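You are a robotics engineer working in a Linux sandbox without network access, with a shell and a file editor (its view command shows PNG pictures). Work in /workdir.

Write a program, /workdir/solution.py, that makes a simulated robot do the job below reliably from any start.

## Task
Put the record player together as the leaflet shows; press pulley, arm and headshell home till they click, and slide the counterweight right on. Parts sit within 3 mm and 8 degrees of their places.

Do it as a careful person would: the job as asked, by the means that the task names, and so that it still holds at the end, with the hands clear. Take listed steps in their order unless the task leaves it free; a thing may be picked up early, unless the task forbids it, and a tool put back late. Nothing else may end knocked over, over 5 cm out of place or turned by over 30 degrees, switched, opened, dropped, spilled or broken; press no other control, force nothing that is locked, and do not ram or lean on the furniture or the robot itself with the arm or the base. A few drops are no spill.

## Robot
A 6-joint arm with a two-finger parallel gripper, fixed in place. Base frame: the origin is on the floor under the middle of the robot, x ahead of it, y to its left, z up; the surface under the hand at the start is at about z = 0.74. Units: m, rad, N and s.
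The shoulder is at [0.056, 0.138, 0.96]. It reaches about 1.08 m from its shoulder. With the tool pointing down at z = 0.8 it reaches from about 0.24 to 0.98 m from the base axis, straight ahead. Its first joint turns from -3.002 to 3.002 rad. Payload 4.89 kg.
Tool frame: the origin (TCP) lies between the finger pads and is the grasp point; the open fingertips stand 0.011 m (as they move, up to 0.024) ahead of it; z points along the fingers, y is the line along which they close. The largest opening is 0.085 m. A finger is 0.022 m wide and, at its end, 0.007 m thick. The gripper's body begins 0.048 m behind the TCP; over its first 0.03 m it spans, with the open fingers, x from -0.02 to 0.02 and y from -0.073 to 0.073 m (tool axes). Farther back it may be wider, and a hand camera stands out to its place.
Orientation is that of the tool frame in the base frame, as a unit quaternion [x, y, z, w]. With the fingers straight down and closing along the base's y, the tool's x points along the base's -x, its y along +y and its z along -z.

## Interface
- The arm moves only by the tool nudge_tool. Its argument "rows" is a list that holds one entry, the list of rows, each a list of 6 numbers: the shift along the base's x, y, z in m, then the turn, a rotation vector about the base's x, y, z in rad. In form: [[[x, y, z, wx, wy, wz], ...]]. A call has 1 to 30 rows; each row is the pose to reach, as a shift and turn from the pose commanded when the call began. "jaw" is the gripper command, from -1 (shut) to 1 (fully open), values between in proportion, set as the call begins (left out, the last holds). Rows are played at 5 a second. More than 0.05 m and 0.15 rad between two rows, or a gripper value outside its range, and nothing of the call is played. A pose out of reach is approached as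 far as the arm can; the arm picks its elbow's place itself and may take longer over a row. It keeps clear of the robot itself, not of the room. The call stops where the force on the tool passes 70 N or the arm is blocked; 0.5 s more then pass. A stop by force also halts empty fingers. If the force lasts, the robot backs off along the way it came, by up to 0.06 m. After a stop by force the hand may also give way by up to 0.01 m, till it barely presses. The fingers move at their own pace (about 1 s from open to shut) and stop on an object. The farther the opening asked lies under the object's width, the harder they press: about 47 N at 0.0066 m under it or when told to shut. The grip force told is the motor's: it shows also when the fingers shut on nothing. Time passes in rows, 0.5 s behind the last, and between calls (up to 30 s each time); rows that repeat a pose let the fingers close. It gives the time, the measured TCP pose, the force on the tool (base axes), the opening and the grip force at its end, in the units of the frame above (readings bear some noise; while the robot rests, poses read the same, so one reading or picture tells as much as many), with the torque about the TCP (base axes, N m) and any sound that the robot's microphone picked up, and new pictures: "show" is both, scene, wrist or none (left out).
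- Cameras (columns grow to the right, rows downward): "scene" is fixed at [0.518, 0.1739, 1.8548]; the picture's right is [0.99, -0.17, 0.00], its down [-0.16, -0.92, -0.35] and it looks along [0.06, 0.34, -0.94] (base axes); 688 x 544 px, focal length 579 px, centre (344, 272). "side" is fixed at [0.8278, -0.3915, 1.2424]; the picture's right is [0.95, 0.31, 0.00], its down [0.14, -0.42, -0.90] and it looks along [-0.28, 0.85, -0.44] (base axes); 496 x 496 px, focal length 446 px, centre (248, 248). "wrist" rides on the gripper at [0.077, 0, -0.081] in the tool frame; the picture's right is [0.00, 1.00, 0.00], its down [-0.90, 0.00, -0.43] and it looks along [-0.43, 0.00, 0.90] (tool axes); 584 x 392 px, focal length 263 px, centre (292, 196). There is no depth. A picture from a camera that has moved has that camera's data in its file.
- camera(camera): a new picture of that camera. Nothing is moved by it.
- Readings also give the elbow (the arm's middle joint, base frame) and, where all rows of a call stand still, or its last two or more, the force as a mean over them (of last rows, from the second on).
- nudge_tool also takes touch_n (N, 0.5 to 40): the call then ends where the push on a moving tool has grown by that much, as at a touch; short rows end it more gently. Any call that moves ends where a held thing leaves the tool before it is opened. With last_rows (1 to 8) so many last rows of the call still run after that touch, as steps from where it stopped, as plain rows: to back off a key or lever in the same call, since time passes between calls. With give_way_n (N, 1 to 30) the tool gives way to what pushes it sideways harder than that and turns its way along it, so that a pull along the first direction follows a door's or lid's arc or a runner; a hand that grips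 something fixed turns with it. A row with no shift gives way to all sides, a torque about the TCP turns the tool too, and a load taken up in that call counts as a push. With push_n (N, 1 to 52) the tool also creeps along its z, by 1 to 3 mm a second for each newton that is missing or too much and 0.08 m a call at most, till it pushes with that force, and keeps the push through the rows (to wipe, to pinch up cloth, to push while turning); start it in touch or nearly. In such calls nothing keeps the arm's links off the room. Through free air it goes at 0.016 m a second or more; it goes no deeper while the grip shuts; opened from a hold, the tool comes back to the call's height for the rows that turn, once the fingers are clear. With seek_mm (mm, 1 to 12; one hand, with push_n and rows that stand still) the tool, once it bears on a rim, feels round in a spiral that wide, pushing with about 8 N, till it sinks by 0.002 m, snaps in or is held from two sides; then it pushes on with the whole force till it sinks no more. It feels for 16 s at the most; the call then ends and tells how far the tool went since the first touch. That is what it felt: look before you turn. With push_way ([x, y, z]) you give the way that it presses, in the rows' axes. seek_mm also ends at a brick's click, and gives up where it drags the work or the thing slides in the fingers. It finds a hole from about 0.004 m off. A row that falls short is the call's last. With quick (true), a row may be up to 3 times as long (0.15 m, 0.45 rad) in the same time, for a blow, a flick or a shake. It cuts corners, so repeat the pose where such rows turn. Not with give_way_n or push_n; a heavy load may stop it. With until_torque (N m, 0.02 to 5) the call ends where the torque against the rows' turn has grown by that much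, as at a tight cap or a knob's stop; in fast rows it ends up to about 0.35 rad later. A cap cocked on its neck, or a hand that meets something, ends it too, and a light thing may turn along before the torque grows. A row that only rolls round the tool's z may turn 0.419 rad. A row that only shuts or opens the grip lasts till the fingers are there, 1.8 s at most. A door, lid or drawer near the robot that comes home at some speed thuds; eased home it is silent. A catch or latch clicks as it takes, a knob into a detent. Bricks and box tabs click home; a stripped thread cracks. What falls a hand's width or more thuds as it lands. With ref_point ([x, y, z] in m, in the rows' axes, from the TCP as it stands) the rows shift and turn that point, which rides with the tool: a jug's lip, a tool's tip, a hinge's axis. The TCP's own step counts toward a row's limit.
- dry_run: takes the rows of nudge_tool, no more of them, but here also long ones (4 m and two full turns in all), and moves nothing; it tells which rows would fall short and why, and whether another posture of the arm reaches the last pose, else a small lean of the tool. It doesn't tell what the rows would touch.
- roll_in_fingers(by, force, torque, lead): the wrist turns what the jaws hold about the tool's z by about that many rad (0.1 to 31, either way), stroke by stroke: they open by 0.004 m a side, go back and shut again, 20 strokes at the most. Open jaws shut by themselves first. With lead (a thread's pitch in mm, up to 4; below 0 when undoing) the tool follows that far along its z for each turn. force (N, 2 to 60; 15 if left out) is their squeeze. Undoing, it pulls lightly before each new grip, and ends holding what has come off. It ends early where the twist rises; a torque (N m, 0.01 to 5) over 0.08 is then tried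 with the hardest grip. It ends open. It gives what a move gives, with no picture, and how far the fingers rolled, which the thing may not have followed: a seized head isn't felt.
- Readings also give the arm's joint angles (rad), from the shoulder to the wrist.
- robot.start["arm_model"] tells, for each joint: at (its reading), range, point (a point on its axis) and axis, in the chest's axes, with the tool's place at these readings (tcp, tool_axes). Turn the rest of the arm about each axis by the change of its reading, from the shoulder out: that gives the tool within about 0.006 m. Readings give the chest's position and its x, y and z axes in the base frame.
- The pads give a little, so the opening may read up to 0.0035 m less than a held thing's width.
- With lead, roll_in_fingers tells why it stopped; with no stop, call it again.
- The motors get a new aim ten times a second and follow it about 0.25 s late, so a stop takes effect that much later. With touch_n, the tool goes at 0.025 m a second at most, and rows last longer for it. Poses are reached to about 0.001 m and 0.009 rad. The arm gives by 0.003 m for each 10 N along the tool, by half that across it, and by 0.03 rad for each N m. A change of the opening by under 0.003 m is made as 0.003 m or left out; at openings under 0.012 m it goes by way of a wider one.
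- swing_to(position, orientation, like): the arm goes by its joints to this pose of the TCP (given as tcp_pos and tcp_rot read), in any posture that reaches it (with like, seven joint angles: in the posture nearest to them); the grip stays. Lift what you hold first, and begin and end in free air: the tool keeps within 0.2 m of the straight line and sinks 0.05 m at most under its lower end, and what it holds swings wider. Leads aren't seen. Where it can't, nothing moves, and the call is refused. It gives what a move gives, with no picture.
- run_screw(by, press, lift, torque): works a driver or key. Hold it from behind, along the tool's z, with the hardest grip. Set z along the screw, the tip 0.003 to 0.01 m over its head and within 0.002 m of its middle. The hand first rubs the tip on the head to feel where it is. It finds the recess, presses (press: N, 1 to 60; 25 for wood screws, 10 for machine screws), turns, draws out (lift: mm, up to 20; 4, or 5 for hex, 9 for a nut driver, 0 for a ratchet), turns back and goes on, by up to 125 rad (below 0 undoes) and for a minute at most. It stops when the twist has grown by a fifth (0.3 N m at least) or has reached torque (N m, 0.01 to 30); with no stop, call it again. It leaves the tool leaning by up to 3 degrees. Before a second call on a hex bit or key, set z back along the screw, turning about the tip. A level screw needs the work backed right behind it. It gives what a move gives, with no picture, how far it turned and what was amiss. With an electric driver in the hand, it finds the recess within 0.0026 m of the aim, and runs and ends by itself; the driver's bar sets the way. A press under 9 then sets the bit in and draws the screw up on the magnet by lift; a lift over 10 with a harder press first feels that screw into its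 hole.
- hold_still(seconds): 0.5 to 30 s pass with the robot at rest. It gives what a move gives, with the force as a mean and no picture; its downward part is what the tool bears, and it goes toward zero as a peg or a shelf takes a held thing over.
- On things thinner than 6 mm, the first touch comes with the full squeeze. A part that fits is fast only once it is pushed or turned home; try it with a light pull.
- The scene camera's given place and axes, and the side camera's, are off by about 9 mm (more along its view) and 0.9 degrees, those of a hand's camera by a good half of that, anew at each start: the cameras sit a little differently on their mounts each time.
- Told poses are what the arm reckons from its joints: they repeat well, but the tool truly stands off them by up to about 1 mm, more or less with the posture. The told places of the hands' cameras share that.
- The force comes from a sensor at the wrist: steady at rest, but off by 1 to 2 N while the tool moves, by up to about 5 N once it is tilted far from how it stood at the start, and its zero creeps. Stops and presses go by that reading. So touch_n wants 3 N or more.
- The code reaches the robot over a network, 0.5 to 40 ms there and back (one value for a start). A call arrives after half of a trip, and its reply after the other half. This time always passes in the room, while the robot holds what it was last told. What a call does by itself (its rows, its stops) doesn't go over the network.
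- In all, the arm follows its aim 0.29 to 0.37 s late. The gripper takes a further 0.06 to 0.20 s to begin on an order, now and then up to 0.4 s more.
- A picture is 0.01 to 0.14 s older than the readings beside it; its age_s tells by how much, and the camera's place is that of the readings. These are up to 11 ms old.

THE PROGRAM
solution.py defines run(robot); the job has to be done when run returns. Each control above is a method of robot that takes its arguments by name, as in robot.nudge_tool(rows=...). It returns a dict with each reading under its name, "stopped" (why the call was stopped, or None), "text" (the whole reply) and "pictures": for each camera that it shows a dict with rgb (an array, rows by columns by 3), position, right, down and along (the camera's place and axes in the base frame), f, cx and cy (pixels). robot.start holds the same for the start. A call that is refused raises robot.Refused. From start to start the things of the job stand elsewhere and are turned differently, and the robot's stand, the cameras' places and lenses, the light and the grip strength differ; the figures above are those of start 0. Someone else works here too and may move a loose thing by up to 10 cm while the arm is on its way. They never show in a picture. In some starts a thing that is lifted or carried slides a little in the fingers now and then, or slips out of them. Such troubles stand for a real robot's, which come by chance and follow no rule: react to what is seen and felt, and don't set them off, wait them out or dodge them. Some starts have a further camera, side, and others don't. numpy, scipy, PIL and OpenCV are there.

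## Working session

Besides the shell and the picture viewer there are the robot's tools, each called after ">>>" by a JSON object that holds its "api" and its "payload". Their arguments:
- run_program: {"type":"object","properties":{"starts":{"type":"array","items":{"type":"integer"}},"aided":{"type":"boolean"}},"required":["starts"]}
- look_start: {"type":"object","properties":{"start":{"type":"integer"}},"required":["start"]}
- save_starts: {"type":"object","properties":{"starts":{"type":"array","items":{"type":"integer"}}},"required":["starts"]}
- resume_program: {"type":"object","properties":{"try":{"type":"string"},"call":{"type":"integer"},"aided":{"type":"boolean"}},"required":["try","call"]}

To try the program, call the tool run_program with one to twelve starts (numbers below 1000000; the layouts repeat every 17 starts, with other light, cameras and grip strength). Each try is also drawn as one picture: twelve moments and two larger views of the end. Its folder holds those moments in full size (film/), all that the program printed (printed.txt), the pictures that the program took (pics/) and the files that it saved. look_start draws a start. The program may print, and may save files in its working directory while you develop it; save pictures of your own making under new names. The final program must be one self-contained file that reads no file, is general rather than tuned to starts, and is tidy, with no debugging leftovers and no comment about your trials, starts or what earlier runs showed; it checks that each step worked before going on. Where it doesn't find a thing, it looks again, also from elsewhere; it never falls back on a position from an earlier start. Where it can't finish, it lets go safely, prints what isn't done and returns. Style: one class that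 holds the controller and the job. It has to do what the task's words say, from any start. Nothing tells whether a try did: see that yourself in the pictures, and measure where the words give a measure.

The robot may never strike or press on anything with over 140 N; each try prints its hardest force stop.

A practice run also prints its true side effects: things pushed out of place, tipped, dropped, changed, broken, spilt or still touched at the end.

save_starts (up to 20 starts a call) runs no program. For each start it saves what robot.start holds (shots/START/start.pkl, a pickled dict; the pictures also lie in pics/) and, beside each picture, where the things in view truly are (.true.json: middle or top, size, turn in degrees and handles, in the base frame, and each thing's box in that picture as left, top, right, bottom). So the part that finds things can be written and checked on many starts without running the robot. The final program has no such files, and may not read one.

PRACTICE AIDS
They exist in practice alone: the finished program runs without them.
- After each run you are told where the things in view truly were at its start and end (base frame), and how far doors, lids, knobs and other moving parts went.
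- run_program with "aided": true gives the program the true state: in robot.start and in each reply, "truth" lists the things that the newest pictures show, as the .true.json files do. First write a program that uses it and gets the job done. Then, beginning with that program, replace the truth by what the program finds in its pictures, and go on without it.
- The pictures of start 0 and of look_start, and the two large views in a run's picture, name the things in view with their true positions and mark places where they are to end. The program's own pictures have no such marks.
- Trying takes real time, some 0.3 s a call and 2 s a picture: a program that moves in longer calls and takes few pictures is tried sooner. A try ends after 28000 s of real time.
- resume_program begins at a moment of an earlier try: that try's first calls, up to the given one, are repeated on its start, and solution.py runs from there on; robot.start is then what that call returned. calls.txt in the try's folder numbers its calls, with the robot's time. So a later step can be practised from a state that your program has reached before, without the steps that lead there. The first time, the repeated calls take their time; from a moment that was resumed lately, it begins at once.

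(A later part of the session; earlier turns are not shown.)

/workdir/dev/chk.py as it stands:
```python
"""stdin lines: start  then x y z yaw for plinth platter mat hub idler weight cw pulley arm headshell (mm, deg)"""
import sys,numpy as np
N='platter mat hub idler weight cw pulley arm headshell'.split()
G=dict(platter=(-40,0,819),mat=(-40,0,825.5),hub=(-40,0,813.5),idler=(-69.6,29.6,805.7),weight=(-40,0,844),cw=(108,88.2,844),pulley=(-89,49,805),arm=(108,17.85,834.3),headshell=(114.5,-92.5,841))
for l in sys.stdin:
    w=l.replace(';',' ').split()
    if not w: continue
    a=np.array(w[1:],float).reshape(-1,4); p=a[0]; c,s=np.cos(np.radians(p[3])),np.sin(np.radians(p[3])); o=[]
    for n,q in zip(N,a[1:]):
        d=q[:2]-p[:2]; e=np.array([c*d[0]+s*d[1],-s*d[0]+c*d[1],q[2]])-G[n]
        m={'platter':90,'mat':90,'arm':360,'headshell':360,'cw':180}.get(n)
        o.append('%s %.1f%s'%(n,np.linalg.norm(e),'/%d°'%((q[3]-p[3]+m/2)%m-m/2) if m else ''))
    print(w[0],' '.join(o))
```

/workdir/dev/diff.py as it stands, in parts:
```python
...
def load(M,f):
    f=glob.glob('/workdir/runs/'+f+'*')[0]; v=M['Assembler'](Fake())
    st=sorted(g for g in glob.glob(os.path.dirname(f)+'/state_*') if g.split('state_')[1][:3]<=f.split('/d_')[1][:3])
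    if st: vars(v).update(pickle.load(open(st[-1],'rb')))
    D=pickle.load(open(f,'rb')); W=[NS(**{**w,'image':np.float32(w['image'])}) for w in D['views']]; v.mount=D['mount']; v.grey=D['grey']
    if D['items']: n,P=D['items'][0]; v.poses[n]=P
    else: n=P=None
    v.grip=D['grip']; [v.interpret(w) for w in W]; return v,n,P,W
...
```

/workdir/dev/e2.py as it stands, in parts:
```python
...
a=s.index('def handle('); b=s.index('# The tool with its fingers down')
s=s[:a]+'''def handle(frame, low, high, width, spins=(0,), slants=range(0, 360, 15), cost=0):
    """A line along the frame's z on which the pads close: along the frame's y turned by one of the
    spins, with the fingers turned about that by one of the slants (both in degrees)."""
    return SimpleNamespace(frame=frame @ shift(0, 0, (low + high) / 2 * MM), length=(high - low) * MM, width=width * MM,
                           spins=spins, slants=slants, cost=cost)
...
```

>>> {"api": "run_program", "payload": {"starts": [317,318,319,320,321,322]}}

```text
start 317: the program ran to its end; ended at 1010 s after 478 calls; force stops 0; side effects: none; picture: runs/029_start317/film.png
truly, at the start (base frame, m): walnut plinth middle [0.626, -0.136, 0.793], turned 7.0 degrees; spoked platter middle [0.523, 0.255, 0.775], turned -101.0 degrees; cork mat middle [0.735, 0.213, 0.771], turned -101.0 degrees; spindle hub middle [0.432, -0.306, 0.767], turned -179.0 degrees; idler wheel middle [0.614, -0.368, 0.763], turned -92.0 degrees; spindle weight middle [0.724, -0.385, 0.767], turned -106.0 degrees; counterweight middle [0.766, -0.447, 0.766], turned -92.0 degrees; motor pulley middle [0.482, -0.31, 0.747], turned 21.0 degrees; pickup arm middle [0.721, -0.624, 0.754], turned -48.0 degrees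; headshell middle [0.609, -0.449, 0.759], turned -92.0 degrees; parts board middle [0.667, -0.444, 0.762], turned -92.0 degrees
truly, at the end (base frame, m): walnut plinth middle [0.626, -0.136, 0.793], turned 7.0 degrees; spoked platter middle [0.586, -0.141, 0.819], turned -173.0 degrees; cork mat middle [0.586, -0.141, 0.825], turned -173.0 degrees; spindle hub middle [0.586, -0.141, 0.813], turned -143.0 degrees; idler wheel middle [0.553, -0.116, 0.806], turned -87.0 degrees; spindle weight middle [0.586, -0.141, 0.844], turned -84.0 degrees; counterweight middle [0.722, -0.035, 0.844], turned 7.0 degrees; motor pulley middle [0.531, -0.099, 0.805], turned 44.0 degrees; pickup arm middle [0.73, -0.105, 0.834], turned 7.0 degrees; headshell middle [0.75, -0.213, 0.841], turned 7.0 degrees; peg stand middle [0.629, 0.234, 0.76], turned -101.0 degrees
Setback: the arm slipped out of the fingers.
Setback: the arm slipped out of the fingers.
The record player is assembled.

start 318: the program ran to its end; ended at 812 s after 396 calls; force stops 0; side effects: none; picture: runs/029_start318/film.png
truly, at the start (base frame, m): walnut plinth middle [0.585, -0.048, 0.793], turned -2.0 degrees; spoked platter middle [0.53, 0.279, 0.775], turned -92.0 degrees; cork mat middle [0.746, 0.271, 0.771], turned -92.0 degrees; spindle hub middle [0.776, -0.537, 0.767], turned -86.0 degrees; idler wheel middle [0.606, -0.276, 0.763], turned -83.0 degrees; spindle weight middle [0.818, -0.251, 0.765], turned 167.0 degrees; counterweight middle [0.769, -0.331, 0.766], turned -83.0 degrees; motor pulley middle [0.416, -0.201, 0.747], turned 49.0 degrees; pickup arm middle [0.717, -0.413, 0.771], turned -83.0 degrees; headshell middle [0.614, -0.357, 0.759],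 turned -83.0 degrees; parts board middle [0.67, -0.343, 0.762], turned -83.0 degrees
truly, at the end (base frame, m): walnut plinth middle [0.585, -0.048, 0.793], turned -2.0 degrees; spoked platter middle [0.544, -0.047, 0.819], turned 178.0 degrees; cork mat middle [0.544, -0.047, 0.825], turned 178.0 degrees; spindle hub middle [0.545, -0.047, 0.813], turned -73.0 degrees; idler wheel middle [0.516, -0.016, 0.806], turned -92.0 degrees; spindle weight middle [0.545, -0.047, 0.844], turned 175.0 degrees; counterweight middle [0.696, 0.035, 0.844], turned -2.0 degrees; motor pulley middle [0.498, 0.004, 0.805], turned 78.0 degrees; pickup arm middle [0.693, -0.035, 0.834], turned -2.0 degrees; headshell middle [0.695, -0.145, 0.841], turned -2.0 degrees; peg stand middle [0.638, 0.275, 0.76], turned -92.0 degrees
The record player is assembled.

start 319: the program ran to its end; ended at 895 s after 460 calls; force stops 0; side effects: none; picture: runs/029_start319/film.png
truly, at the start (base frame, m): walnut plinth middle [0.458, -0.03, 0.793], turned -3.0 degrees; spoked platter middle [0.58, 0.319, 0.775], turned -94.0 degrees; cork mat middle [0.795, 0.304, 0.771], turned -94.0 degrees; spindle hub middle [0.679, -0.113, 0.767], turned -69.0 degrees; idler wheel middle [0.612, -0.273, 0.763], turned -86.0 degrees; spindle weight middle [0.806, -0.262, 0.767], turned -57.0 degrees; counterweight middle [0.772, -0.337, 0.766], turned -86.0 degrees; motor pulley middle [0.405, -0.204, 0.747], turned 45.0 degrees; pickup arm middle [0.704, -0.46, 0.758], turned -72.0 degrees; headshell middle [0.616, -0.355, 0.759], turned -86.0 degrees; peg stand middle [0.688, 0.312, 0.76], turned -94.0 degrees
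truly, at the end (base frame, m): walnut plinth middle [0.458, -0.03, 0.793], turned -3.0 degrees; spoked platter middle [0.418, -0.027, 0.819], turned 177.0 degrees; cork mat middle [0.418, -0.027, 0.825], turned 177.0 degrees; spindle hub middle [0.418, -0.027, 0.813], turned -60.0 degrees; idler wheel middle [0.39, 0.003, 0.806], turned -100.0 degrees; spindle weight middle [0.418, -0.027, 0.844], turned -50.0 degrees; counterweight middle [0.57, 0.052, 0.844], turned -4.0 degrees; motor pulley middle [0.372, 0.024, 0.805], turned 87.0 degrees; pickup arm middle [0.566, -0.018, 0.834], turned -4.0 degrees; headshell middle [0.566, -0.128, 0.84], turned -4.0 degrees
Setback: the pulley has slid too far in the fingers.
Setback: the pulley slipped out of the fingers.
The record player is assembled.

start 320: the program ran to its end; ended at 923 s after 433 calls; force stops 0; side effects: none; picture: runs/029_start320/film.png
truly, at the start (base frame, m): walnut plinth middle [0.426, -0.142, 0.793], turned 92.0 degrees; spoked platter middle [0.44, 0.22, 0.775], turned -90.0 degrees; cork mat middle [0.656, 0.221, 0.771], turned -90.0 degrees; spindle hub middle [0.788, -0.3, 0.767], turned -136.0 degrees; idler wheel middle [0.515, -0.428, 0.763], turned -79.0 degrees; spindle weight middle [0.732, -0.207, 0.757], turned -172.0 degrees; counterweight middle [0.681, -0.474, 0.766], turned -79.0 degrees; motor pulley middle [0.58, -0.216, 0.747], turned -73.0 degrees; pickup arm middle [0.745, -0.562, 0.758], turned -67.0 degrees; headshell middle [0.528, -0.509, 0.759], turned -79.0 degrees; parts board middle [0.583, -0.492, 0.762], turned -79.0 degrees
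truly, at the end (base frame, m): walnut plinth middle [0.426, -0.142, 0.793], turned 92.0 degrees; spoked platter middle [0.427, -0.181, 0.819], turned -178.0 degrees; cork mat middle [0.427, -0.182, 0.825], turned -179.0 degrees; spindle hub middle [0.427, -0.181, 0.813], turned 136.0 degrees; idler wheel middle [0.399, -0.212, 0.806], turned -158.0 degrees; spindle weight middle [0.427, -0.181, 0.844], turned 176.0 degrees; counterweight middle [0.335, -0.036, 0.844], turned 92.0 degrees; motor pulley middle [0.38, -0.232, 0.805], turned -131.0 degrees; pickup arm middle [0.405, -0.034, 0.834], turned 92.0 degrees; headshell middle [0.515, -0.024, 0.841], turned 92.0 degrees; peg stand middle [0.549, 0.22, 0.76], turned -90.0 degrees
The record player is assembled.

start 321: the program ran to its end; ended at 875 s after 431 calls; force stops 0; side effects: none; picture: runs/029_start321/film.png
truly, at the start (base frame, m): walnut plinth middle [0.619, -0.174, 0.793], turned 28.0 degrees; spoked platter middle [0.516, 0.127, 0.775], turned -94.0 degrees; cork mat middle [0.732, 0.114, 0.771], turned -94.0 degrees; spindle hub middle [0.9, -0.326, 0.767], turned 165.0 degrees; idler wheel middle [0.595, -0.41, 0.763], turned -90.0 degrees; spindle weight middle [0.688, -0.456, 0.767], turned -126.0 degrees; counterweight middle [0.75, -0.485, 0.766], turned -90.0 degrees; motor pulley middle [0.375, -0.331, 0.747], turned -63.0 degrees; pickup arm middle [0.69, -0.627, 0.754], turned -136.0 degrees; headshell middle [0.593, -0.492, 0.759], turned -90.0 degrees
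truly, at the end (base frame, m): walnut plinth middle [0.619, -0.174, 0.793], turned 28.0 degrees; spoked platter middle [0.584, -0.192, 0.819], turned -152.0 degrees; cork mat middle [0.584, -0.192, 0.825], turned -152.0 degrees; spindle hub middle [0.584, -0.192, 0.813], turned 179.0 degrees; idler wheel middle [0.544, -0.18, 0.806], turned -63.0 degrees; spindle weight middle [0.584, -0.192, 0.844], turned -114.0 degrees; counterweight middle [0.674, -0.046, 0.844], turned 28.0 degrees; motor pulley middle [0.518, -0.172, 0.805], turned -36.0 degrees; pickup arm middle [0.707, -0.108, 0.834], turned 28.0 degrees; headshell middle [0.764, -0.203, 0.841], turned 28.0 degrees; peg stand middle [0.624, 0.121, 0.76], turned -94.0 degrees
The record player is assembled.

start 322: the program ran to its end; ended at 780 s after 398 calls; force stops 0; side effects: none; picture: runs/029_start322/film.png
truly, at the start (base frame, m): walnut plinth middle [0.608, 0.351, 0.793], turned -46.0 degrees; spoked platter middle [0.382, 0.553, 0.775], turned -38.0 degrees; cork mat middle [0.514, 0.724, 0.771], turned -38.0 degrees; spindle hub middle [0.538, 0.133, 0.767], turned -53.0 degrees; idler wheel middle [0.75, 0.1, 0.763], turned -45.0 degrees; spindle weight middle [0.866, 0.211, 0.767], turned -45.0 degrees; counterweight middle [0.913, 0.156, 0.766], turned -45.0 degrees; motor pulley middle [0.503, 0.092, 0.747], turned 95.0 degrees; pickup arm middle [0.899, 0.077, 0.76], turned -59.0 degrees; headshell middle [0.806, 0.041, 0.759], turned -45.0 degrees
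truly, at the end (base frame, m): walnut plinth middle [0.608, 0.351, 0.793], turned -46.0 degrees; spoked platter middle [0.58, 0.379, 0.819], turned -46.0 degrees; cork mat middle [0.58, 0.379, 0.825], turned -46.0 degrees; spindle hub middle [0.58, 0.38, 0.813], turned 21.0 degrees; idler wheel middle [0.581, 0.421, 0.806], turned 46.0 degrees; spindle weight middle [0.58, 0.379, 0.844], turned -17.0 degrees; counterweight middle [0.746, 0.334, 0.844], turned -47.0 degrees; motor pulley middle [0.581, 0.449, 0.805], turned 139.0 degrees; pickup arm middle [0.695, 0.286, 0.834], turned -47.0 degrees; headshell middle [0.62, 0.205, 0.841], turned -47.0 degrees
The record player is assembled.
```

```bash
cd /workdir; python3 dev/chk.py <<'E'
317 626 -136 793 7; 586 -141 819 -173; 586 -141 825 -173; 586 -141 813 -143; 553 -116 806 -87; 586 -141 844 -84; 722 -35 844 7; 531 -99 805 44; 730 -105 834 7; 750 -213 841 7
318 585 -48 793 -2; 544 -47 819 178; 544 -47 825 178; 545 -47 813 -73; 516 -16 806 -92; 545 -47 844 175; 696 35 844 -2; 498 4 805 78; 693 -35 834 -2; 695 -145 841 -2
319 458 -30 793 -3; 418 -27 819 177; 418 -27 825 177; 418 -27 813 -60; 390 3 806 -100; 418 -27 844 -50; 570 52 844 -4; 372 24 805 87; 566 -18 834 -4; 566 -128 840 -4
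320 426 -142 793 92; 427 -181 819 -178; 427 -182 825 -179; 427 -181 813 136; 399 -212 806 -158; 427 -181 844 176; 335 -36 844 92; 380 -232 805 -131; 405 -34 834 92; 515 -24 841 92
321 619 -174 793 28; 584 -192 819 -152; 584 -192 825 -152; 584 -192 813 179; 544 -180 806 -63; 584 -192 844 -114; 674 -46 844 28; 518 -172 805 -36; 707 -108 834 28; 764 -203 841 28
322 608 351 793 -46; 580 379 819 -46; 580 379 825 -46; 580 380 813 21; 581 421 806 46; 580 379 844 -17; 746 334 844 -47; 581 449 805 139; 695 286 834 -47; 620 205 841 -47
E
ls runs/029_start319 runs/029_start319/film
```

```text
317 platter 0.3/0° mat 0.6/0° hub 0.6 idler 1.0 weight 0.3 cw 0.5/0° pulley 1.0 arm 1.1/0° headshell 1.3/0°
318 platter 1.1/0° mat 1.2/0° hub 0.6 idler 0.6 weight 0.4 cw 1.4/0° pulley 0.2 arm 1.2/0° headshell 1.3/0°
319 platter 0.9/0° mat 1.0/0° hub 1.0 idler 0.4 weight 0.9 cw 0.6/-1° pulley 0.5 arm 0.9/-1° headshell 1.8/-1°
320 platter 1.1/0° mat 0.6/-1° hub 1.2 idler 0.7 weight 1.1 cw 1.5/0° pulley 0.7 arm 1.0/0° headshell 0.6/0°
321 platter 0.8/0° mat 1.0/0° hub 1.0 idler 0.7 weight 0.8 cw 1.2/0° pulley 0.8 arm 1.2/0° headshell 1.2/0°
322 platter 0.8/0° mat 0.9/0° hub 0.6 idler 0.7 weight 0.8 cw 0.7/-1° pulley 0.4 arm 1.0/-1° headshell 1.2/-1°
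runs/029_start319:
calls.txt
film
film.png
pics
printed.txt
solution.py

runs/029_start319/film:
00_0s.png
01_26s.png
02_60s.png
03_137s.png
04_174s.png
05_220s.png
06_276s.png
07_348s.png
08_439s.png
09_611s.png
10_755s.png
11_895s.png
```

View /workdir/runs/029_start319/film.png

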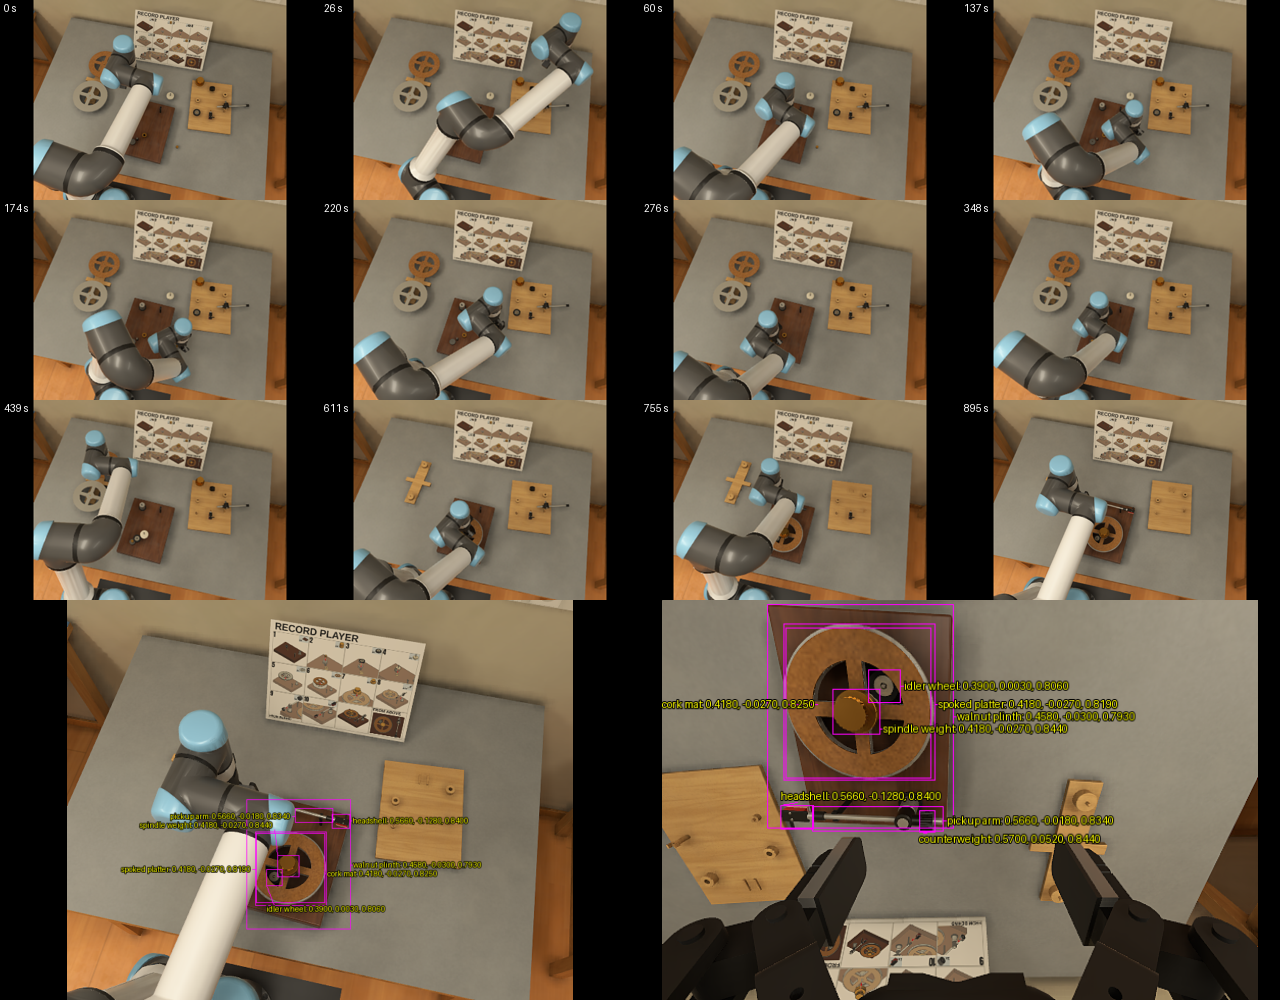

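>>> {"api": "run_program", "payload": {"starts": [323,324,325,326,327,328]}}

```text
start 323: the program ran to its end; ended at 971 s after 480 calls; force stops 0; side effects: none; picture: runs/030_start323/film.png
truly, at the start (base frame, m): walnut plinth middle [0.431, 0.409, 0.793], turned 29.0 degrees; spoked platter middle [0.3, 0.721, 0.775], turned -32.0 degrees; cork mat middle [0.414, 0.904, 0.771], turned -32.0 degrees; spindle hub middle [0.679, 0.576, 0.767], turned 86.0 degrees; idler wheel middle [0.675, 0.308, 0.763], turned -45.0 degrees; spindle weight middle [0.891, 0.415, 0.762], turned 151.0 degrees; counterweight middle [0.838, 0.364, 0.766], turned -45.0 degrees; motor pulley middle [0.558, 0.175, 0.747], turned 70.0 degrees; pickup arm middle [0.855, 0.191, 0.752], turned -22.0 degrees; headshell middle [0.731, 0.249, 0.759], turned -45.0 degrees; parts board middle [0.767, 0.294, 0.762], turned -45.0 degrees
truly, at the end (base frame, m): walnut plinth middle [0.431, 0.409, 0.793], turned 29.0 degrees; spoked platter middle [0.396, 0.391, 0.819], turned -147.0 degrees; cork mat middle [0.396, 0.391, 0.825], turned 123.0 degrees; spindle hub middle [0.396, 0.39, 0.813], turned 59.0 degrees; idler wheel middle [0.356, 0.402, 0.806], turned -72.0 degrees; spindle weight middle [0.396, 0.39, 0.844], turned -140.0 degrees; counterweight middle [0.484, 0.538, 0.844], turned 29.0 degrees; motor pulley middle [0.33, 0.41, 0.805], turned 99.0 degrees; pickup arm middle [0.518, 0.477, 0.834], turned 29.0 degrees; headshell middle [0.577, 0.384, 0.841], turned 29.0 degrees
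Setback: the platter slipped out of the fingers.
Setback: the weight is not where it was.
The record player is assembled.

start 324: the program ran to its end; ended at 1046 s after 509 calls; force stops 0; side effects: none; picture: runs/030_start324/film.png
truly, at the start (base frame, m): walnut plinth middle [0.519, 0.048, 0.793], turned 13.0 degrees; spoked platter middle [0.614, 0.356, 0.775], turned -85.0 degrees; cork mat middle [0.829, 0.376, 0.771], turned -85.0 degrees; spindle hub middle [0.837, -0.376, 0.767], turned -88.0 degrees; idler wheel middle [0.588, -0.193, 0.763], turned -93.0 degrees; spindle weight middle [0.768, -0.178, 0.767], turned -138.0 degrees; counterweight middle [0.739, -0.276, 0.766], turned -93.0 degrees; motor pulley middle [0.457, -0.253, 0.747], turned -155.0 degrees; pickup arm middle [0.673, -0.348, 0.771], turned -93.0 degrees; headshell middle [0.582, -0.275, 0.759], turned -93.0 degrees; peg stand middle [0.722, 0.366, 0.76], turned -85.0 degrees
truly, at the end (base frame, m): walnut plinth middle [0.519, 0.048, 0.793], turned 13.0 degrees; spoked platter middle [0.481, 0.039, 0.819], turned -167.0 degrees; cork mat middle [0.481, 0.038, 0.825], turned -166.0 degrees; spindle hub middle [0.481, 0.039, 0.813], turned -104.0 degrees; idler wheel middle [0.445, 0.061, 0.806], turned -91.0 degrees; spindle weight middle [0.481, 0.038, 0.844], turned -125.0 degrees; counterweight middle [0.604, 0.159, 0.844], turned 13.0 degrees; motor pulley middle [0.422, 0.075, 0.805], turned -124.0 degrees; pickup arm middle [0.62, 0.09, 0.834], turned 13.0 degrees; headshell middle [0.651, -0.016, 0.841], turned 13.0 degrees
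Setback: the headshell slipped out of the fingers.
Setback: the headshell slipped out of the fingers.
The record player is assembled.

start 325: the program ran to its end; ended at 908 s after 445 calls; force stops 0; side effects: none; picture: runs/030_start325/film.png
truly, at the start (base frame, m): walnut plinth middle [0.533, 0.046, 0.793], turned 94.0 degrees; spoked platter middle [0.573, 0.368, 0.775], turned -96.0 degrees; cork mat middle [0.788, 0.345, 0.771], turned -96.0 degrees; spindle hub middle [0.836, 0.072, 0.767], turned -91.0 degrees; idler wheel middle [0.62, -0.25, 0.763], turned -98.0 degrees; spindle weight middle [0.815, -0.271, 0.767], turned 135.0 degrees; counterweight middle [0.764, -0.344, 0.766], turned -98.0 degrees; motor pulley middle [0.449, -0.206, 0.747], turned 9.0 degrees; pickup arm middle [0.63, -0.447, 0.761], turned 172.0 degrees; headshell middle [0.608, -0.33, 0.759], turned -98.0 degrees; peg stand middle [0.68, 0.357, 0.76], turned -96.0 degrees
truly, at the end (base frame, m): walnut plinth middle [0.533, 0.046, 0.793], turned 94.0 degrees; spoked platter middle [0.536, 0.007, 0.819], turned -86.0 degrees; cork mat middle [0.535, 0.007, 0.825], turned -176.0 degrees; spindle hub middle [0.536, 0.006, 0.813], turned -58.0 degrees; idler wheel middle [0.508, -0.025, 0.806], turned -6.0 degrees; spindle weight middle [0.535, 0.007, 0.844], turned 145.0 degrees; counterweight middle [0.438, 0.148, 0.844], turned 93.0 degrees; motor pulley middle [0.49, -0.046, 0.805], turned 61.0 degrees; pickup arm middle [0.508, 0.153, 0.834], turned 94.0 degrees; headshell middle [0.618, 0.166, 0.841], turned 94.0 degrees
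Setback: the headshell slipped out of the fingers.
The record player is assembled.

start 326: the program ran to its end; ended at 800 s after 400 calls; force stops 0; side effects: none; picture: runs/030_start326/film.png
truly, at the start (base frame, m): walnut plinth middle [0.584, -0.01, 0.793], turned 6.0 degrees; spoked platter middle [0.643, 0.294, 0.775], turned -84.0 degrees; cork mat middle [0.858, 0.318, 0.771], turned -84.0 degrees; spindle hub middle [0.842, -0.388, 0.767], turned 158.0 degrees; idler wheel middle [0.591, -0.286, 0.763], turned -97.0 degrees; spindle weight middle [0.716, -0.202, 0.757], turned 44.0 degrees; counterweight middle [0.736, -0.378, 0.766], turned -97.0 degrees; motor pulley middle [0.536, -0.25, 0.757], turned 7.0 degrees; pickup arm middle [0.663, -0.46, 0.758], turned -87.0 degrees; headshell middle [0.579, -0.367, 0.759], turned -97.0 degrees
truly, at the end (base frame, m): walnut plinth middle [0.584, -0.01, 0.793], turned 6.0 degrees; spoked platter middle [0.545, -0.014, 0.819], turned -174.0 degrees; cork mat middle [0.544, -0.014, 0.825], turned -174.0 degrees; spindle hub middle [0.544, -0.014, 0.813], turned 164.0 degrees; idler wheel middle [0.512, 0.013, 0.806], turned -99.0 degrees; spindle weight middle [0.544, -0.014, 0.844], turned 50.0 degrees; counterweight middle [0.683, 0.089, 0.844], turned 5.0 degrees; motor pulley middle [0.491, 0.03, 0.805], turned 43.0 degrees; pickup arm middle [0.689, 0.019, 0.834], turned 5.0 degrees; headshell middle [0.706, -0.091, 0.841], turned 5.0 degrees
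The record player is assembled.

start 327: the program ran to its end; ended at 999 s after 489 calls; force stops 0; side effects: none; picture: runs/030_start327/film.png
truly, at the start (base frame, m): walnut plinth middle [0.589, -0.085, 0.793], turned -164.0 degrees; spoked platter middle [0.548, 0.2, 0.775], turned -82.0 degrees; cork mat middle [0.762, 0.23, 0.771], turned -82.0 degrees; spindle hub middle [0.707, -0.378, 0.777], turned -103.0 degrees; idler wheel middle [0.628, -0.352, 0.763], turned -87.0 degrees; spindle weight middle [0.808, -0.317, 0.767], turned -101.0 degrees; counterweight middle [0.786, -0.42, 0.766], turned -87.0 degrees; motor pulley middle [0.346, -0.296, 0.747], turned -156.0 degrees; pickup arm middle [0.791, -0.561, 0.754], turned -19.0 degrees; headshell middle [0.63, -0.434, 0.759], turned -87.0 degrees; peg stand middle [0.655, 0.215, 0.76], turned -82.0 degrees
truly, at the end (base frame, m): walnut plinth middle [0.589, -0.085, 0.793], turned -164.0 degrees; spoked platter middle [0.627, -0.074, 0.819], turned -74.0 degrees; cork mat middle [0.627, -0.074, 0.825], turned -163.0 degrees; spindle hub middle [0.627, -0.074, 0.813], turned -57.0 degrees; idler wheel middle [0.664, -0.094, 0.806], turned -74.0 degrees; spindle weight middle [0.627, -0.074, 0.844], turned -86.0 degrees; counterweight middle [0.51, -0.2, 0.844], turned -164.0 degrees; motor pulley middle [0.688, -0.108, 0.805], turned -127.0 degrees; pickup arm middle [0.491, -0.133, 0.834], turned -164.0 degrees; headshell middle [0.454, -0.028, 0.841], turned -164.0 degrees; peg stand middle [0.655, 0.215, 0.76], turned -82.0 degrees
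Setback: the arm is not where it was.
The record player is assembled.

start 328: the program ran to its end; ended at 961 s after 470 calls; force stops 0; side effects: none; picture: runs/030_start328/film.png
truly, at the start (base frame, m): walnut plinth middle [0.43, 0.436, 0.793], turned -121.0 degrees; spoked platter middle [0.115, 0.648, 0.775], turned -43.0 degrees; cork mat middle [0.263, 0.805, 0.771], turned -43.0 degrees; spindle hub middle [0.724, 0.326, 0.777], turned 138.0 degrees; idler wheel middle [0.623, 0.28, 0.763], turned -55.0 degrees; spindle weight middle [0.688, 0.522, 0.757], turned -87.0 degrees; counterweight middle [0.794, 0.307, 0.766], turned -55.0 degrees; motor pulley middle [0.549, 0.306, 0.747], turned -75.0 degrees; pickup arm middle [0.809, 0.176, 0.754], turned -31.0 degrees; headshell middle [0.668, 0.212, 0.759], turned -55.0 degrees; peg stand middle [0.189, 0.727, 0.76], turned -43.0 degrees
truly, at the end (base frame, m): walnut plinth middle [0.43, 0.436, 0.793], turned -121.0 degrees; spoked platter middle [0.451, 0.469, 0.819], turned -122.0 degrees; cork mat middle [0.451, 0.469, 0.825], turned -122.0 degrees; spindle hub middle [0.451, 0.47, 0.813], turned 151.0 degrees; idler wheel middle [0.49, 0.48, 0.806], turned -61.0 degrees; spindle weight middle [0.451, 0.469, 0.844], turned -73.0 degrees; counterweight middle [0.449, 0.298, 0.844], turned -121.0 degrees; pickup arm middle [0.389, 0.334, 0.834], turned -121.0 degrees; headshell middle [0.291, 0.384, 0.841], turned -121.0 degrees
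Setback: the pulley slipped out of the fingers.
The record player is assembled.
```

```bash
cd /workdir; python3 dev/chk.py <<'E'
323 431 409 793 29; 396 391 819 -147; 396 391 825 123; 396 390 813 59; 356 402 806 -72; 396 390 844 -140; 484 538 844 29; 330 410 805 99; 518 477 834 29; 577 384 841 29
324 519 48 793 13; 481 39 819 -167; 481 38 825 -166; 481 39 813 -104; 445 61 806 -91; 481 38 844 -125; 604 159 844 13; 422 75 805 -124; 620 90 834 13; 651 -16 841 13
325 533 46 793 94; 536 7 819 -86; 535 7 825 -176; 536 6 813 -58; 508 -25 806 -6; 535 7 844 145; 438 148 844 93; 490 -46 805 61; 508 153 834 94; 618 166 841 94
326 584 -10 793 6; 545 -14 819 -174; 544 -14 825 -174; 544 -14 813 164; 512 13 806 -99; 544 -14 844 50; 683 89 844 5; 491 30 805 43; 689 19 834 5; 706 -91 841 5
327 589 -85 793 -164; 627 -74 819 -74; 627 -74 825 -163; 627 -74 813 -57; 664 -94 806 -74; 627 -74 844 -86; 510 -200 844 -164; 688 -108 805 -127; 491 -133 834 -164; 454 -28 841 -164
328 430 436 793 -121; 451 469 819 -122; 451 469 825 -122; 451 470 813 151; 490 480 806 -61; 451 469 844 -73; 449 298 844 -121; 0 0 0 0; 389 334 834 -121; 291 384 841 -121
E
head -c 600 runs/030_start328/calls.txt; for d in runs/029* runs/030*; do echo $d $(grep -c -i "snap" $d/calls.txt) $(grep -c -i "thud" $d/calls.txt); done; ls runs/030_start328/film
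```

```text
323 platter 1.4/4° mat 1.5/4° hub 0.6 idler 0.9 weight 0.4 cw 1.4/0° pulley 1.4 arm 1.2/0° headshell 1.1/0°
324 platter 1.0/0° mat 1.5/1° hub 1.1 idler 0.6 weight 1.4 cw 0.9/0° pulley 1.0 arm 0.5/0° headshell 0.5/0°
325 platter 0.9/0° mat 1.3/0° hub 0.6 idler 0.7 weight 1.2 cw 0.7/-1° pulley 0.4 arm 0.7/0° headshell 1.0/0°
326 platter 0.8/0° mat 0.6/0° hub 0.6 idler 0.9 weight 0.3 cw 0.8/-1° pulley 0.9 arm 0.6/-1° headshell 1.8/-1°
327 platter 0.5/0° mat 0.7/1° hub 0.7 idler 0.4 weight 0.5 cw 0.7/0° pulley 0.4 arm 1.4/0° headshell 0.7/0°
328 platter 1.3/-1° mat 1.4/-1° hub 0.7 idler 1.3 weight 1.3 cw 1.0/0° pulley 1074.0 arm 0.8/0° headshell 1.7/0°
1 4.7 s nudge_tool
2 4.7 s camera
3 8.0 s nudge_tool
4 8.0 s camera
5 11.3 s nudge_tool
6 11.3 s camera
7 14.5 s nudge_tool
8 14.6 s camera
9 17.8 s nudge_tool
10 17.8 s camera
11 21.1 s nudge_tool
12 21.1 s camera
13 24.6 s nudge_tool
14 24.6 s camera
15 28.0 s nudge_tool
16 28.1 s camera
17 31.5 s nudge_tool
18 31.5 s camera
19 35.0 s nudge_tool
20 35.0 s camera
21 38.5 s nudge_tool
22 38.5 s camera
23 41.9 s nudge_tool
24 41.9 s camera
25 54.6 s nudge_tool
26 54.6 s camera
27 59.5 s nudge_tool
28 59.5 s camera
29 63.3 s nudge_tool
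30 63.4 s camera
31 68.5 s nudge_tool
32 70.9 s nudge_tool
3runs/029_start317 0 0
runs/029_start318 0 0
runs/029_start319 0 0
runs/029_start320 0 0
runs/029_start321 0 0
runs/029_start322 0 0
runs/030_start323 0 0
runs/030_start324 0 0
runs/030_start325 0 0
runs/030_start326 0 0
runs/030_start327 0 0
runs/030_start328 0 0
00_0s.png
01_28s.png
02_63s.png
03_122s.png
04_190s.png
05_249s.png
06_328s.png
07_422s.png
08_527s.png
09_648s.png
10_800s.png
11_961s.png
```

View /workdir/runs/030_start328/film.png

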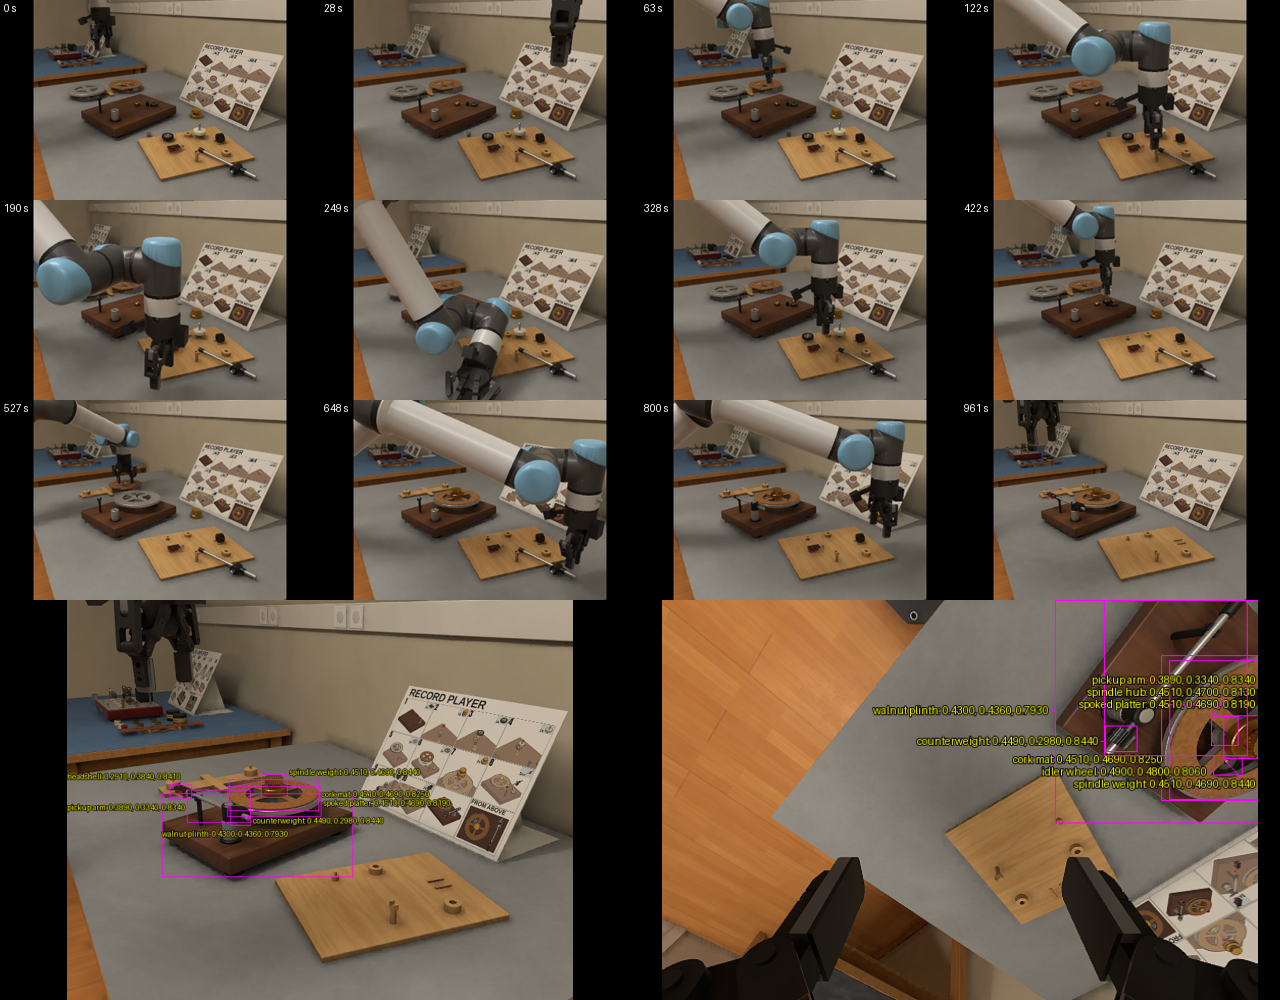

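```bash
cd /workdir; ls runs/030_start328/pics | grep -c png; awk '$4=="camera"{n++; if($2>380 && $2<500) printf "%d:%s ", n,$2}' runs/030_start328/calls.txt; echo; ls runs/030_start328/pics | grep wrist.png | sed -n '1,3p;60,64p'; cat runs/030_start328/printed.txt
```

```text
140
57:381.6 58:401.9 59:403.9 60:418.6 61:421.5 62:423.6 63:438.6 64:441.3 65:445.5 66:448.7 67:456.5 68:458.6 69:474.2 70:477.1 71:479.2 72:498.7 
000_wrist.png
002_wrist.png
005_wrist.png
203_wrist.png
210_wrist.png
213_wrist.png
215_wrist.png
224_wrist.png
Setback: the pulley slipped out of the fingers.
The record player is assembled.
```

```bash
cd /workdir; python3 - <<'E'
import glob,cv2,json,numpy as np
fs=sorted(glob.glob('runs/030_start328/pics/*_wrist.png'))
c,s=np.cos(np.radians(-121)),np.sin(np.radians(-121)); P=np.array([.430+c*-.089-s*.049,.436+s*-.089+c*.049,.805]); ims=[]
for i in (60,61,62,63,64,69,70,71):
    f=fs[i]; q=json.load(open(f[:-4]+'.json')); d=P-q['position']; z=d@q['along']; u=np.array([d@q['right'],d@q['down']])/z*q['f']+[q['cx'],q['cy']]
    k=330/2/(.04*q['f']/z); im=((cv2.imread(f)/255.)**.6*255).astype(np.uint8)
    ims.append(cv2.warpAffine(im,np.array([[k,0,165-k*u[0]],[0,k,165-k*u[1]]]),(330,330),flags=cv2.INTER_CUBIC))
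cv2.imwrite('dev/a.png',np.vstack([np.hstack(ims[:4]),np.hstack(ims[4:])]))
E
```

```text
(no output)
```

View /workdir/dev/a.png

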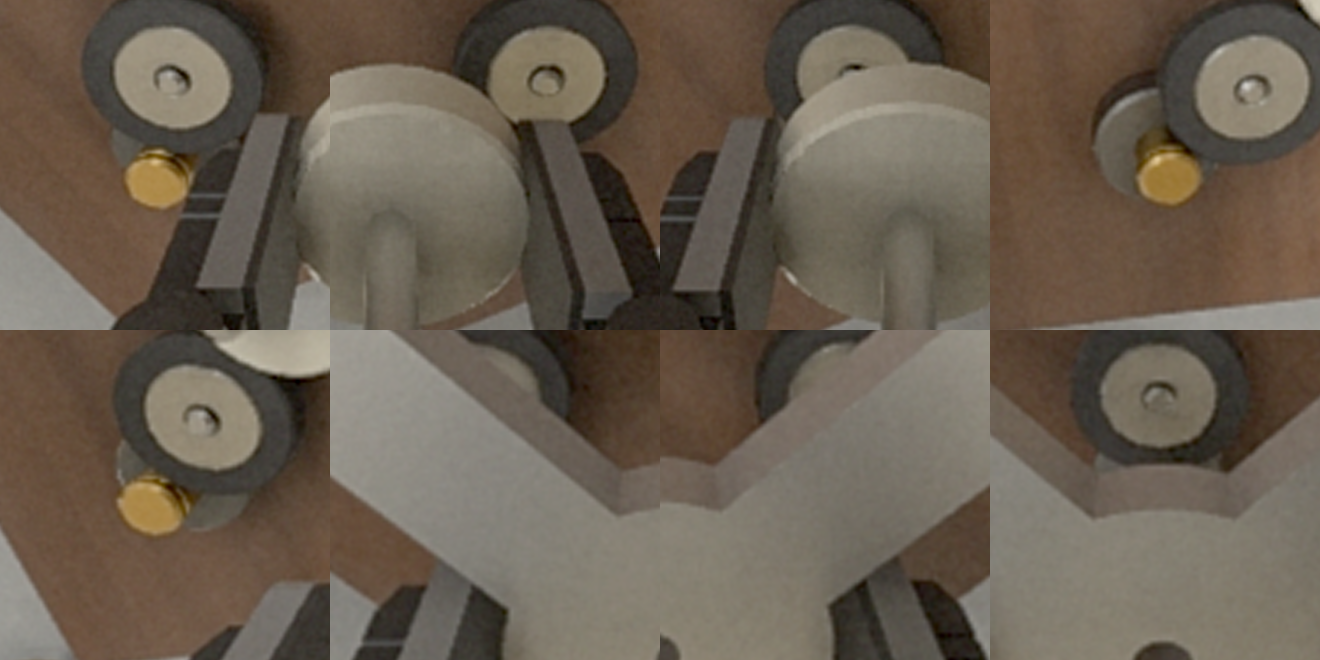

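>>> {"api": "run_program", "payload": {"starts": [329,330,331,332,333]}}

```text
start 329: the program ran to its end; ended at 894 s after 435 calls; force stops 0; side effects: none; picture: runs/031_start329/film.png
truly, at the start (base frame, m): walnut plinth middle [0.512, 0.016, 0.793], turned 174.0 degrees; spoked platter middle [0.516, 0.343, 0.775], turned -84.0 degrees; cork mat middle [0.731, 0.365, 0.771], turned -84.0 degrees; spindle hub middle [0.913, -0.287, 0.767], turned 147.0 degrees; idler wheel middle [0.584, -0.25, 0.763], turned -90.0 degrees; spindle weight middle [0.769, -0.216, 0.767], turned -4.0 degrees; counterweight middle [0.738, -0.326, 0.766], turned -90.0 degrees; motor pulley middle [0.463, -0.139, 0.747], turned 177.0 degrees; pickup arm middle [0.707, -0.434, 0.758], turned -33.0 degrees; headshell middle [0.581, -0.332, 0.759], turned -90.0 degrees
truly, at the end (base frame, m): walnut plinth middle [0.512, 0.016, 0.793], turned 174.0 degrees; spoked platter middle [0.551, 0.011, 0.819], turned 174.0 degrees; cork mat middle [0.552, 0.011, 0.825], turned 174.0 degrees; spindle hub middle [0.552, 0.011, 0.813], turned 65.0 degrees; idler wheel middle [0.578, -0.021, 0.806], turned -97.0 degrees; spindle weight middle [0.551, 0.011, 0.844], turned 7.0 degrees; counterweight middle [0.396, -0.061, 0.844], turned 174.0 degrees; motor pulley middle [0.595, -0.042, 0.805], turned -159.0 degrees; pickup arm middle [0.403, 0.009, 0.834], turned 174.0 degrees; headshell middle [0.407, 0.119, 0.841], turned 174.0 degrees
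The record player is assembled.

start 330: the program ran to its end; ended at 1567 s after 802 calls; force stops 0; side effects: none; picture: runs/031_start330/film.png
truly, at the start (base frame, m): walnut plinth middle [0.504, 0.317, 0.793], turned -134.0 degrees; spoked platter middle [0.242, 0.49, 0.775], turned -50.0 degrees; cork mat middle [0.408, 0.628, 0.771], turned -50.0 degrees; spindle hub middle [0.822, 0.188, 0.777], turned -10.0 degrees; idler wheel middle [0.732, 0.105, 0.763], turned -57.0 degrees; spindle weight middle [0.789, 0.353, 0.757], turned -7.0 degrees; counterweight middle [0.903, 0.126, 0.766], turned -57.0 degrees; motor pulley middle [0.725, 0.218, 0.747], turned 50.0 degrees; pickup arm middle [0.875, 0.031, 0.759], turned -62.0 degrees; headshell middle [0.775, 0.036, 0.759], turned -57.0 degrees
truly, at the end (base frame, m): walnut plinth middle [0.504, 0.317, 0.793], turned -134.0 degrees; spoked platter middle [0.531, 0.345, 0.819], turned -134.0 degrees; cork mat middle [0.531, 0.345, 0.825], turned -134.0 degrees; spindle hub middle [0.532, 0.345, 0.813], turned 5.0 degrees; idler wheel middle [0.573, 0.346, 0.806], turned 2.0 degrees; spindle weight middle [0.531, 0.345, 0.844], turned 1.0 degrees; counterweight middle [1.066, 0.566, 0.755], turned 31.0 degrees; motor pulley middle [0.601, 0.346, 0.805], turned 66.0 degrees; pickup arm middle [0.441, 0.227, 0.834], turned -134.0 degrees; headshell middle [0.775, 0.036, 0.759], turned -57.0 degrees
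Setback: the idler slipped out of the fingers.
Setback: the counterweight slipped out of the fingers.
Setback: the counterweight is not to be seen.
Setback: there is no way to grip the counterweight.
Setback: the counterweight is not to be seen.
Not in place: counterweight, headshell.

start 331: the program ran to its end; ended at 866 s after 433 calls; force stops 0; side effects: none; picture: runs/031_start331/film.png
truly, at the start (base frame, m): walnut plinth middle [0.514, 0.564, 0.793], turned -55.0 degrees; spoked platter middle [0.256, 0.729, 0.775], turned -39.0 degrees; cork mat middle [0.392, 0.896, 0.771], turned -39.0 degrees; spindle hub middle [0.638, 0.351, 0.777], turned -6.0 degrees; idler wheel middle [0.687, 0.408, 0.763], turned -46.0 degrees; spindle weight middle [0.815, 0.56, 0.767], turned -63.0 degrees; counterweight middle [0.85, 0.462, 0.766], turned -46.0 degrees; motor pulley middle [0.586, 0.26, 0.747], turned -29.0 degrees; pickup arm middle [0.897, 0.31, 0.754], turned 33.0 degrees; headshell middle [0.742, 0.348, 0.759], turned -46.0 degrees
truly, at the end (base frame, m): walnut plinth middle [0.514, 0.564, 0.793], turned -55.0 degrees; spoked platter middle [0.492, 0.596, 0.819], turned -55.0 degrees; cork mat middle [0.491, 0.596, 0.825], turned -55.0 degrees; spindle hub middle [0.492, 0.596, 0.813], turned 44.0 degrees; idler wheel middle [0.499, 0.637, 0.806], turned 5.0 degrees; spindle weight middle [0.492, 0.597, 0.844], turned -42.0 degrees; counterweight middle [0.649, 0.526, 0.844], turned -55.0 degrees; motor pulley middle [0.503, 0.665, 0.805], turned 6.0 degrees; pickup arm middle [0.591, 0.486, 0.834], turned -55.0 degrees; headshell middle [0.505, 0.417, 0.841], turned -55.0 degrees
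Setback: the fingers met something on their way to the arm.
The record player is assembled.

start 332: the program ran to its end; ended at 805 s after 408 calls; force stops 0; side effects: none; picture: runs/031_start332/film.png
truly, at the start (base frame, m): walnut plinth middle [0.524, 0.473, 0.793], turned -48.0 degrees; spoked platter middle [0.219, 0.653, 0.775], turned -39.0 degrees; cork mat middle [0.353, 0.822, 0.771], turned -39.0 degrees; spindle hub middle [0.819, 0.495, 0.767], turned -2.0 degrees; idler wheel middle [0.674, 0.302, 0.763], turned -44.0 degrees; spindle weight middle [0.787, 0.415, 0.767], turned -44.0 degrees; counterweight middle [0.835, 0.362, 0.766], turned -44.0 degrees; motor pulley middle [0.488, 0.177, 0.747], turned -25.0 degrees; pickup arm middle [0.864, 0.219, 0.758], turned -56.0 degrees; headshell middle [0.732, 0.244, 0.759], turned -44.0 degrees; peg stand middle [0.286, 0.737, 0.76], turned -39.0 degrees
truly, at the end (base frame, m): walnut plinth middle [0.524, 0.472, 0.793], turned -48.0 degrees; spoked platter middle [0.498, 0.502, 0.819], turned -48.0 degrees; cork mat middle [0.498, 0.502, 0.825], turned -138.0 degrees; spindle hub middle [0.498, 0.502, 0.813], turned 40.0 degrees; idler wheel middle [0.5, 0.544, 0.806], turned 27.0 degrees; spindle weight middle [0.497, 0.502, 0.844], turned -23.0 degrees; counterweight middle [0.662, 0.451, 0.844], turned -48.0 degrees; motor pulley middle [0.501, 0.571, 0.805], turned 16.0 degrees; pickup arm middle [0.61, 0.404, 0.834], turned -48.0 degrees; headshell middle [0.533, 0.325, 0.841], turned -48.0 degrees
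The record player is assembled.

start 333: the program ran to its end; ended at 843 s after 419 calls; force stops 0; side effects: none; picture: runs/031_start333/film.png
truly, at the start (base frame, m): walnut plinth middle [0.463, 0.424, 0.793], turned -132.0 degrees; spoked platter middle [0.218, 0.606, 0.775], turned -29.0 degrees; cork mat middle [0.321, 0.796, 0.771], turned -29.0 degrees; spindle hub middle [0.641, 0.058, 0.777], turned -169.0 degrees; idler wheel middle [0.595, 0.184, 0.763], turned -35.0 degrees; spindle weight middle [0.729, 0.492, 0.757], turned 57.0 degrees; counterweight middle [0.746, 0.268, 0.766], turned -35.0 degrees; motor pulley middle [0.512, 0.158, 0.747], turned 55.0 degrees; pickup arm middle [0.774, 0.232, 0.76], turned 55.0 degrees; headshell middle [0.661, 0.136, 0.759], turned -35.0 degrees
truly, at the end (base frame, m): walnut plinth middle [0.463, 0.424, 0.793], turned -132.0 degrees; spoked platter middle [0.489, 0.454, 0.819], turned -132.0 degrees; cork mat middle [0.489, 0.454, 0.825], turned -132.0 degrees; spindle hub middle [0.49, 0.454, 0.813], turned -137.0 degrees; idler wheel middle [0.531, 0.456, 0.806], turned -45.0 degrees; spindle weight middle [0.489, 0.455, 0.844], turned 62.0 degrees; counterweight middle [0.456, 0.285, 0.844], turned -132.0 degrees; motor pulley middle [0.559, 0.457, 0.805], turned -165.0 degrees; pickup arm middle [0.403, 0.332, 0.834], turned -132.0 degrees; headshell middle [0.317, 0.401, 0.841], turned -132.0 degrees; parts board middle [0.688, 0.186, 0.762], turned -35.0 degrees
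The record player is assembled.
```

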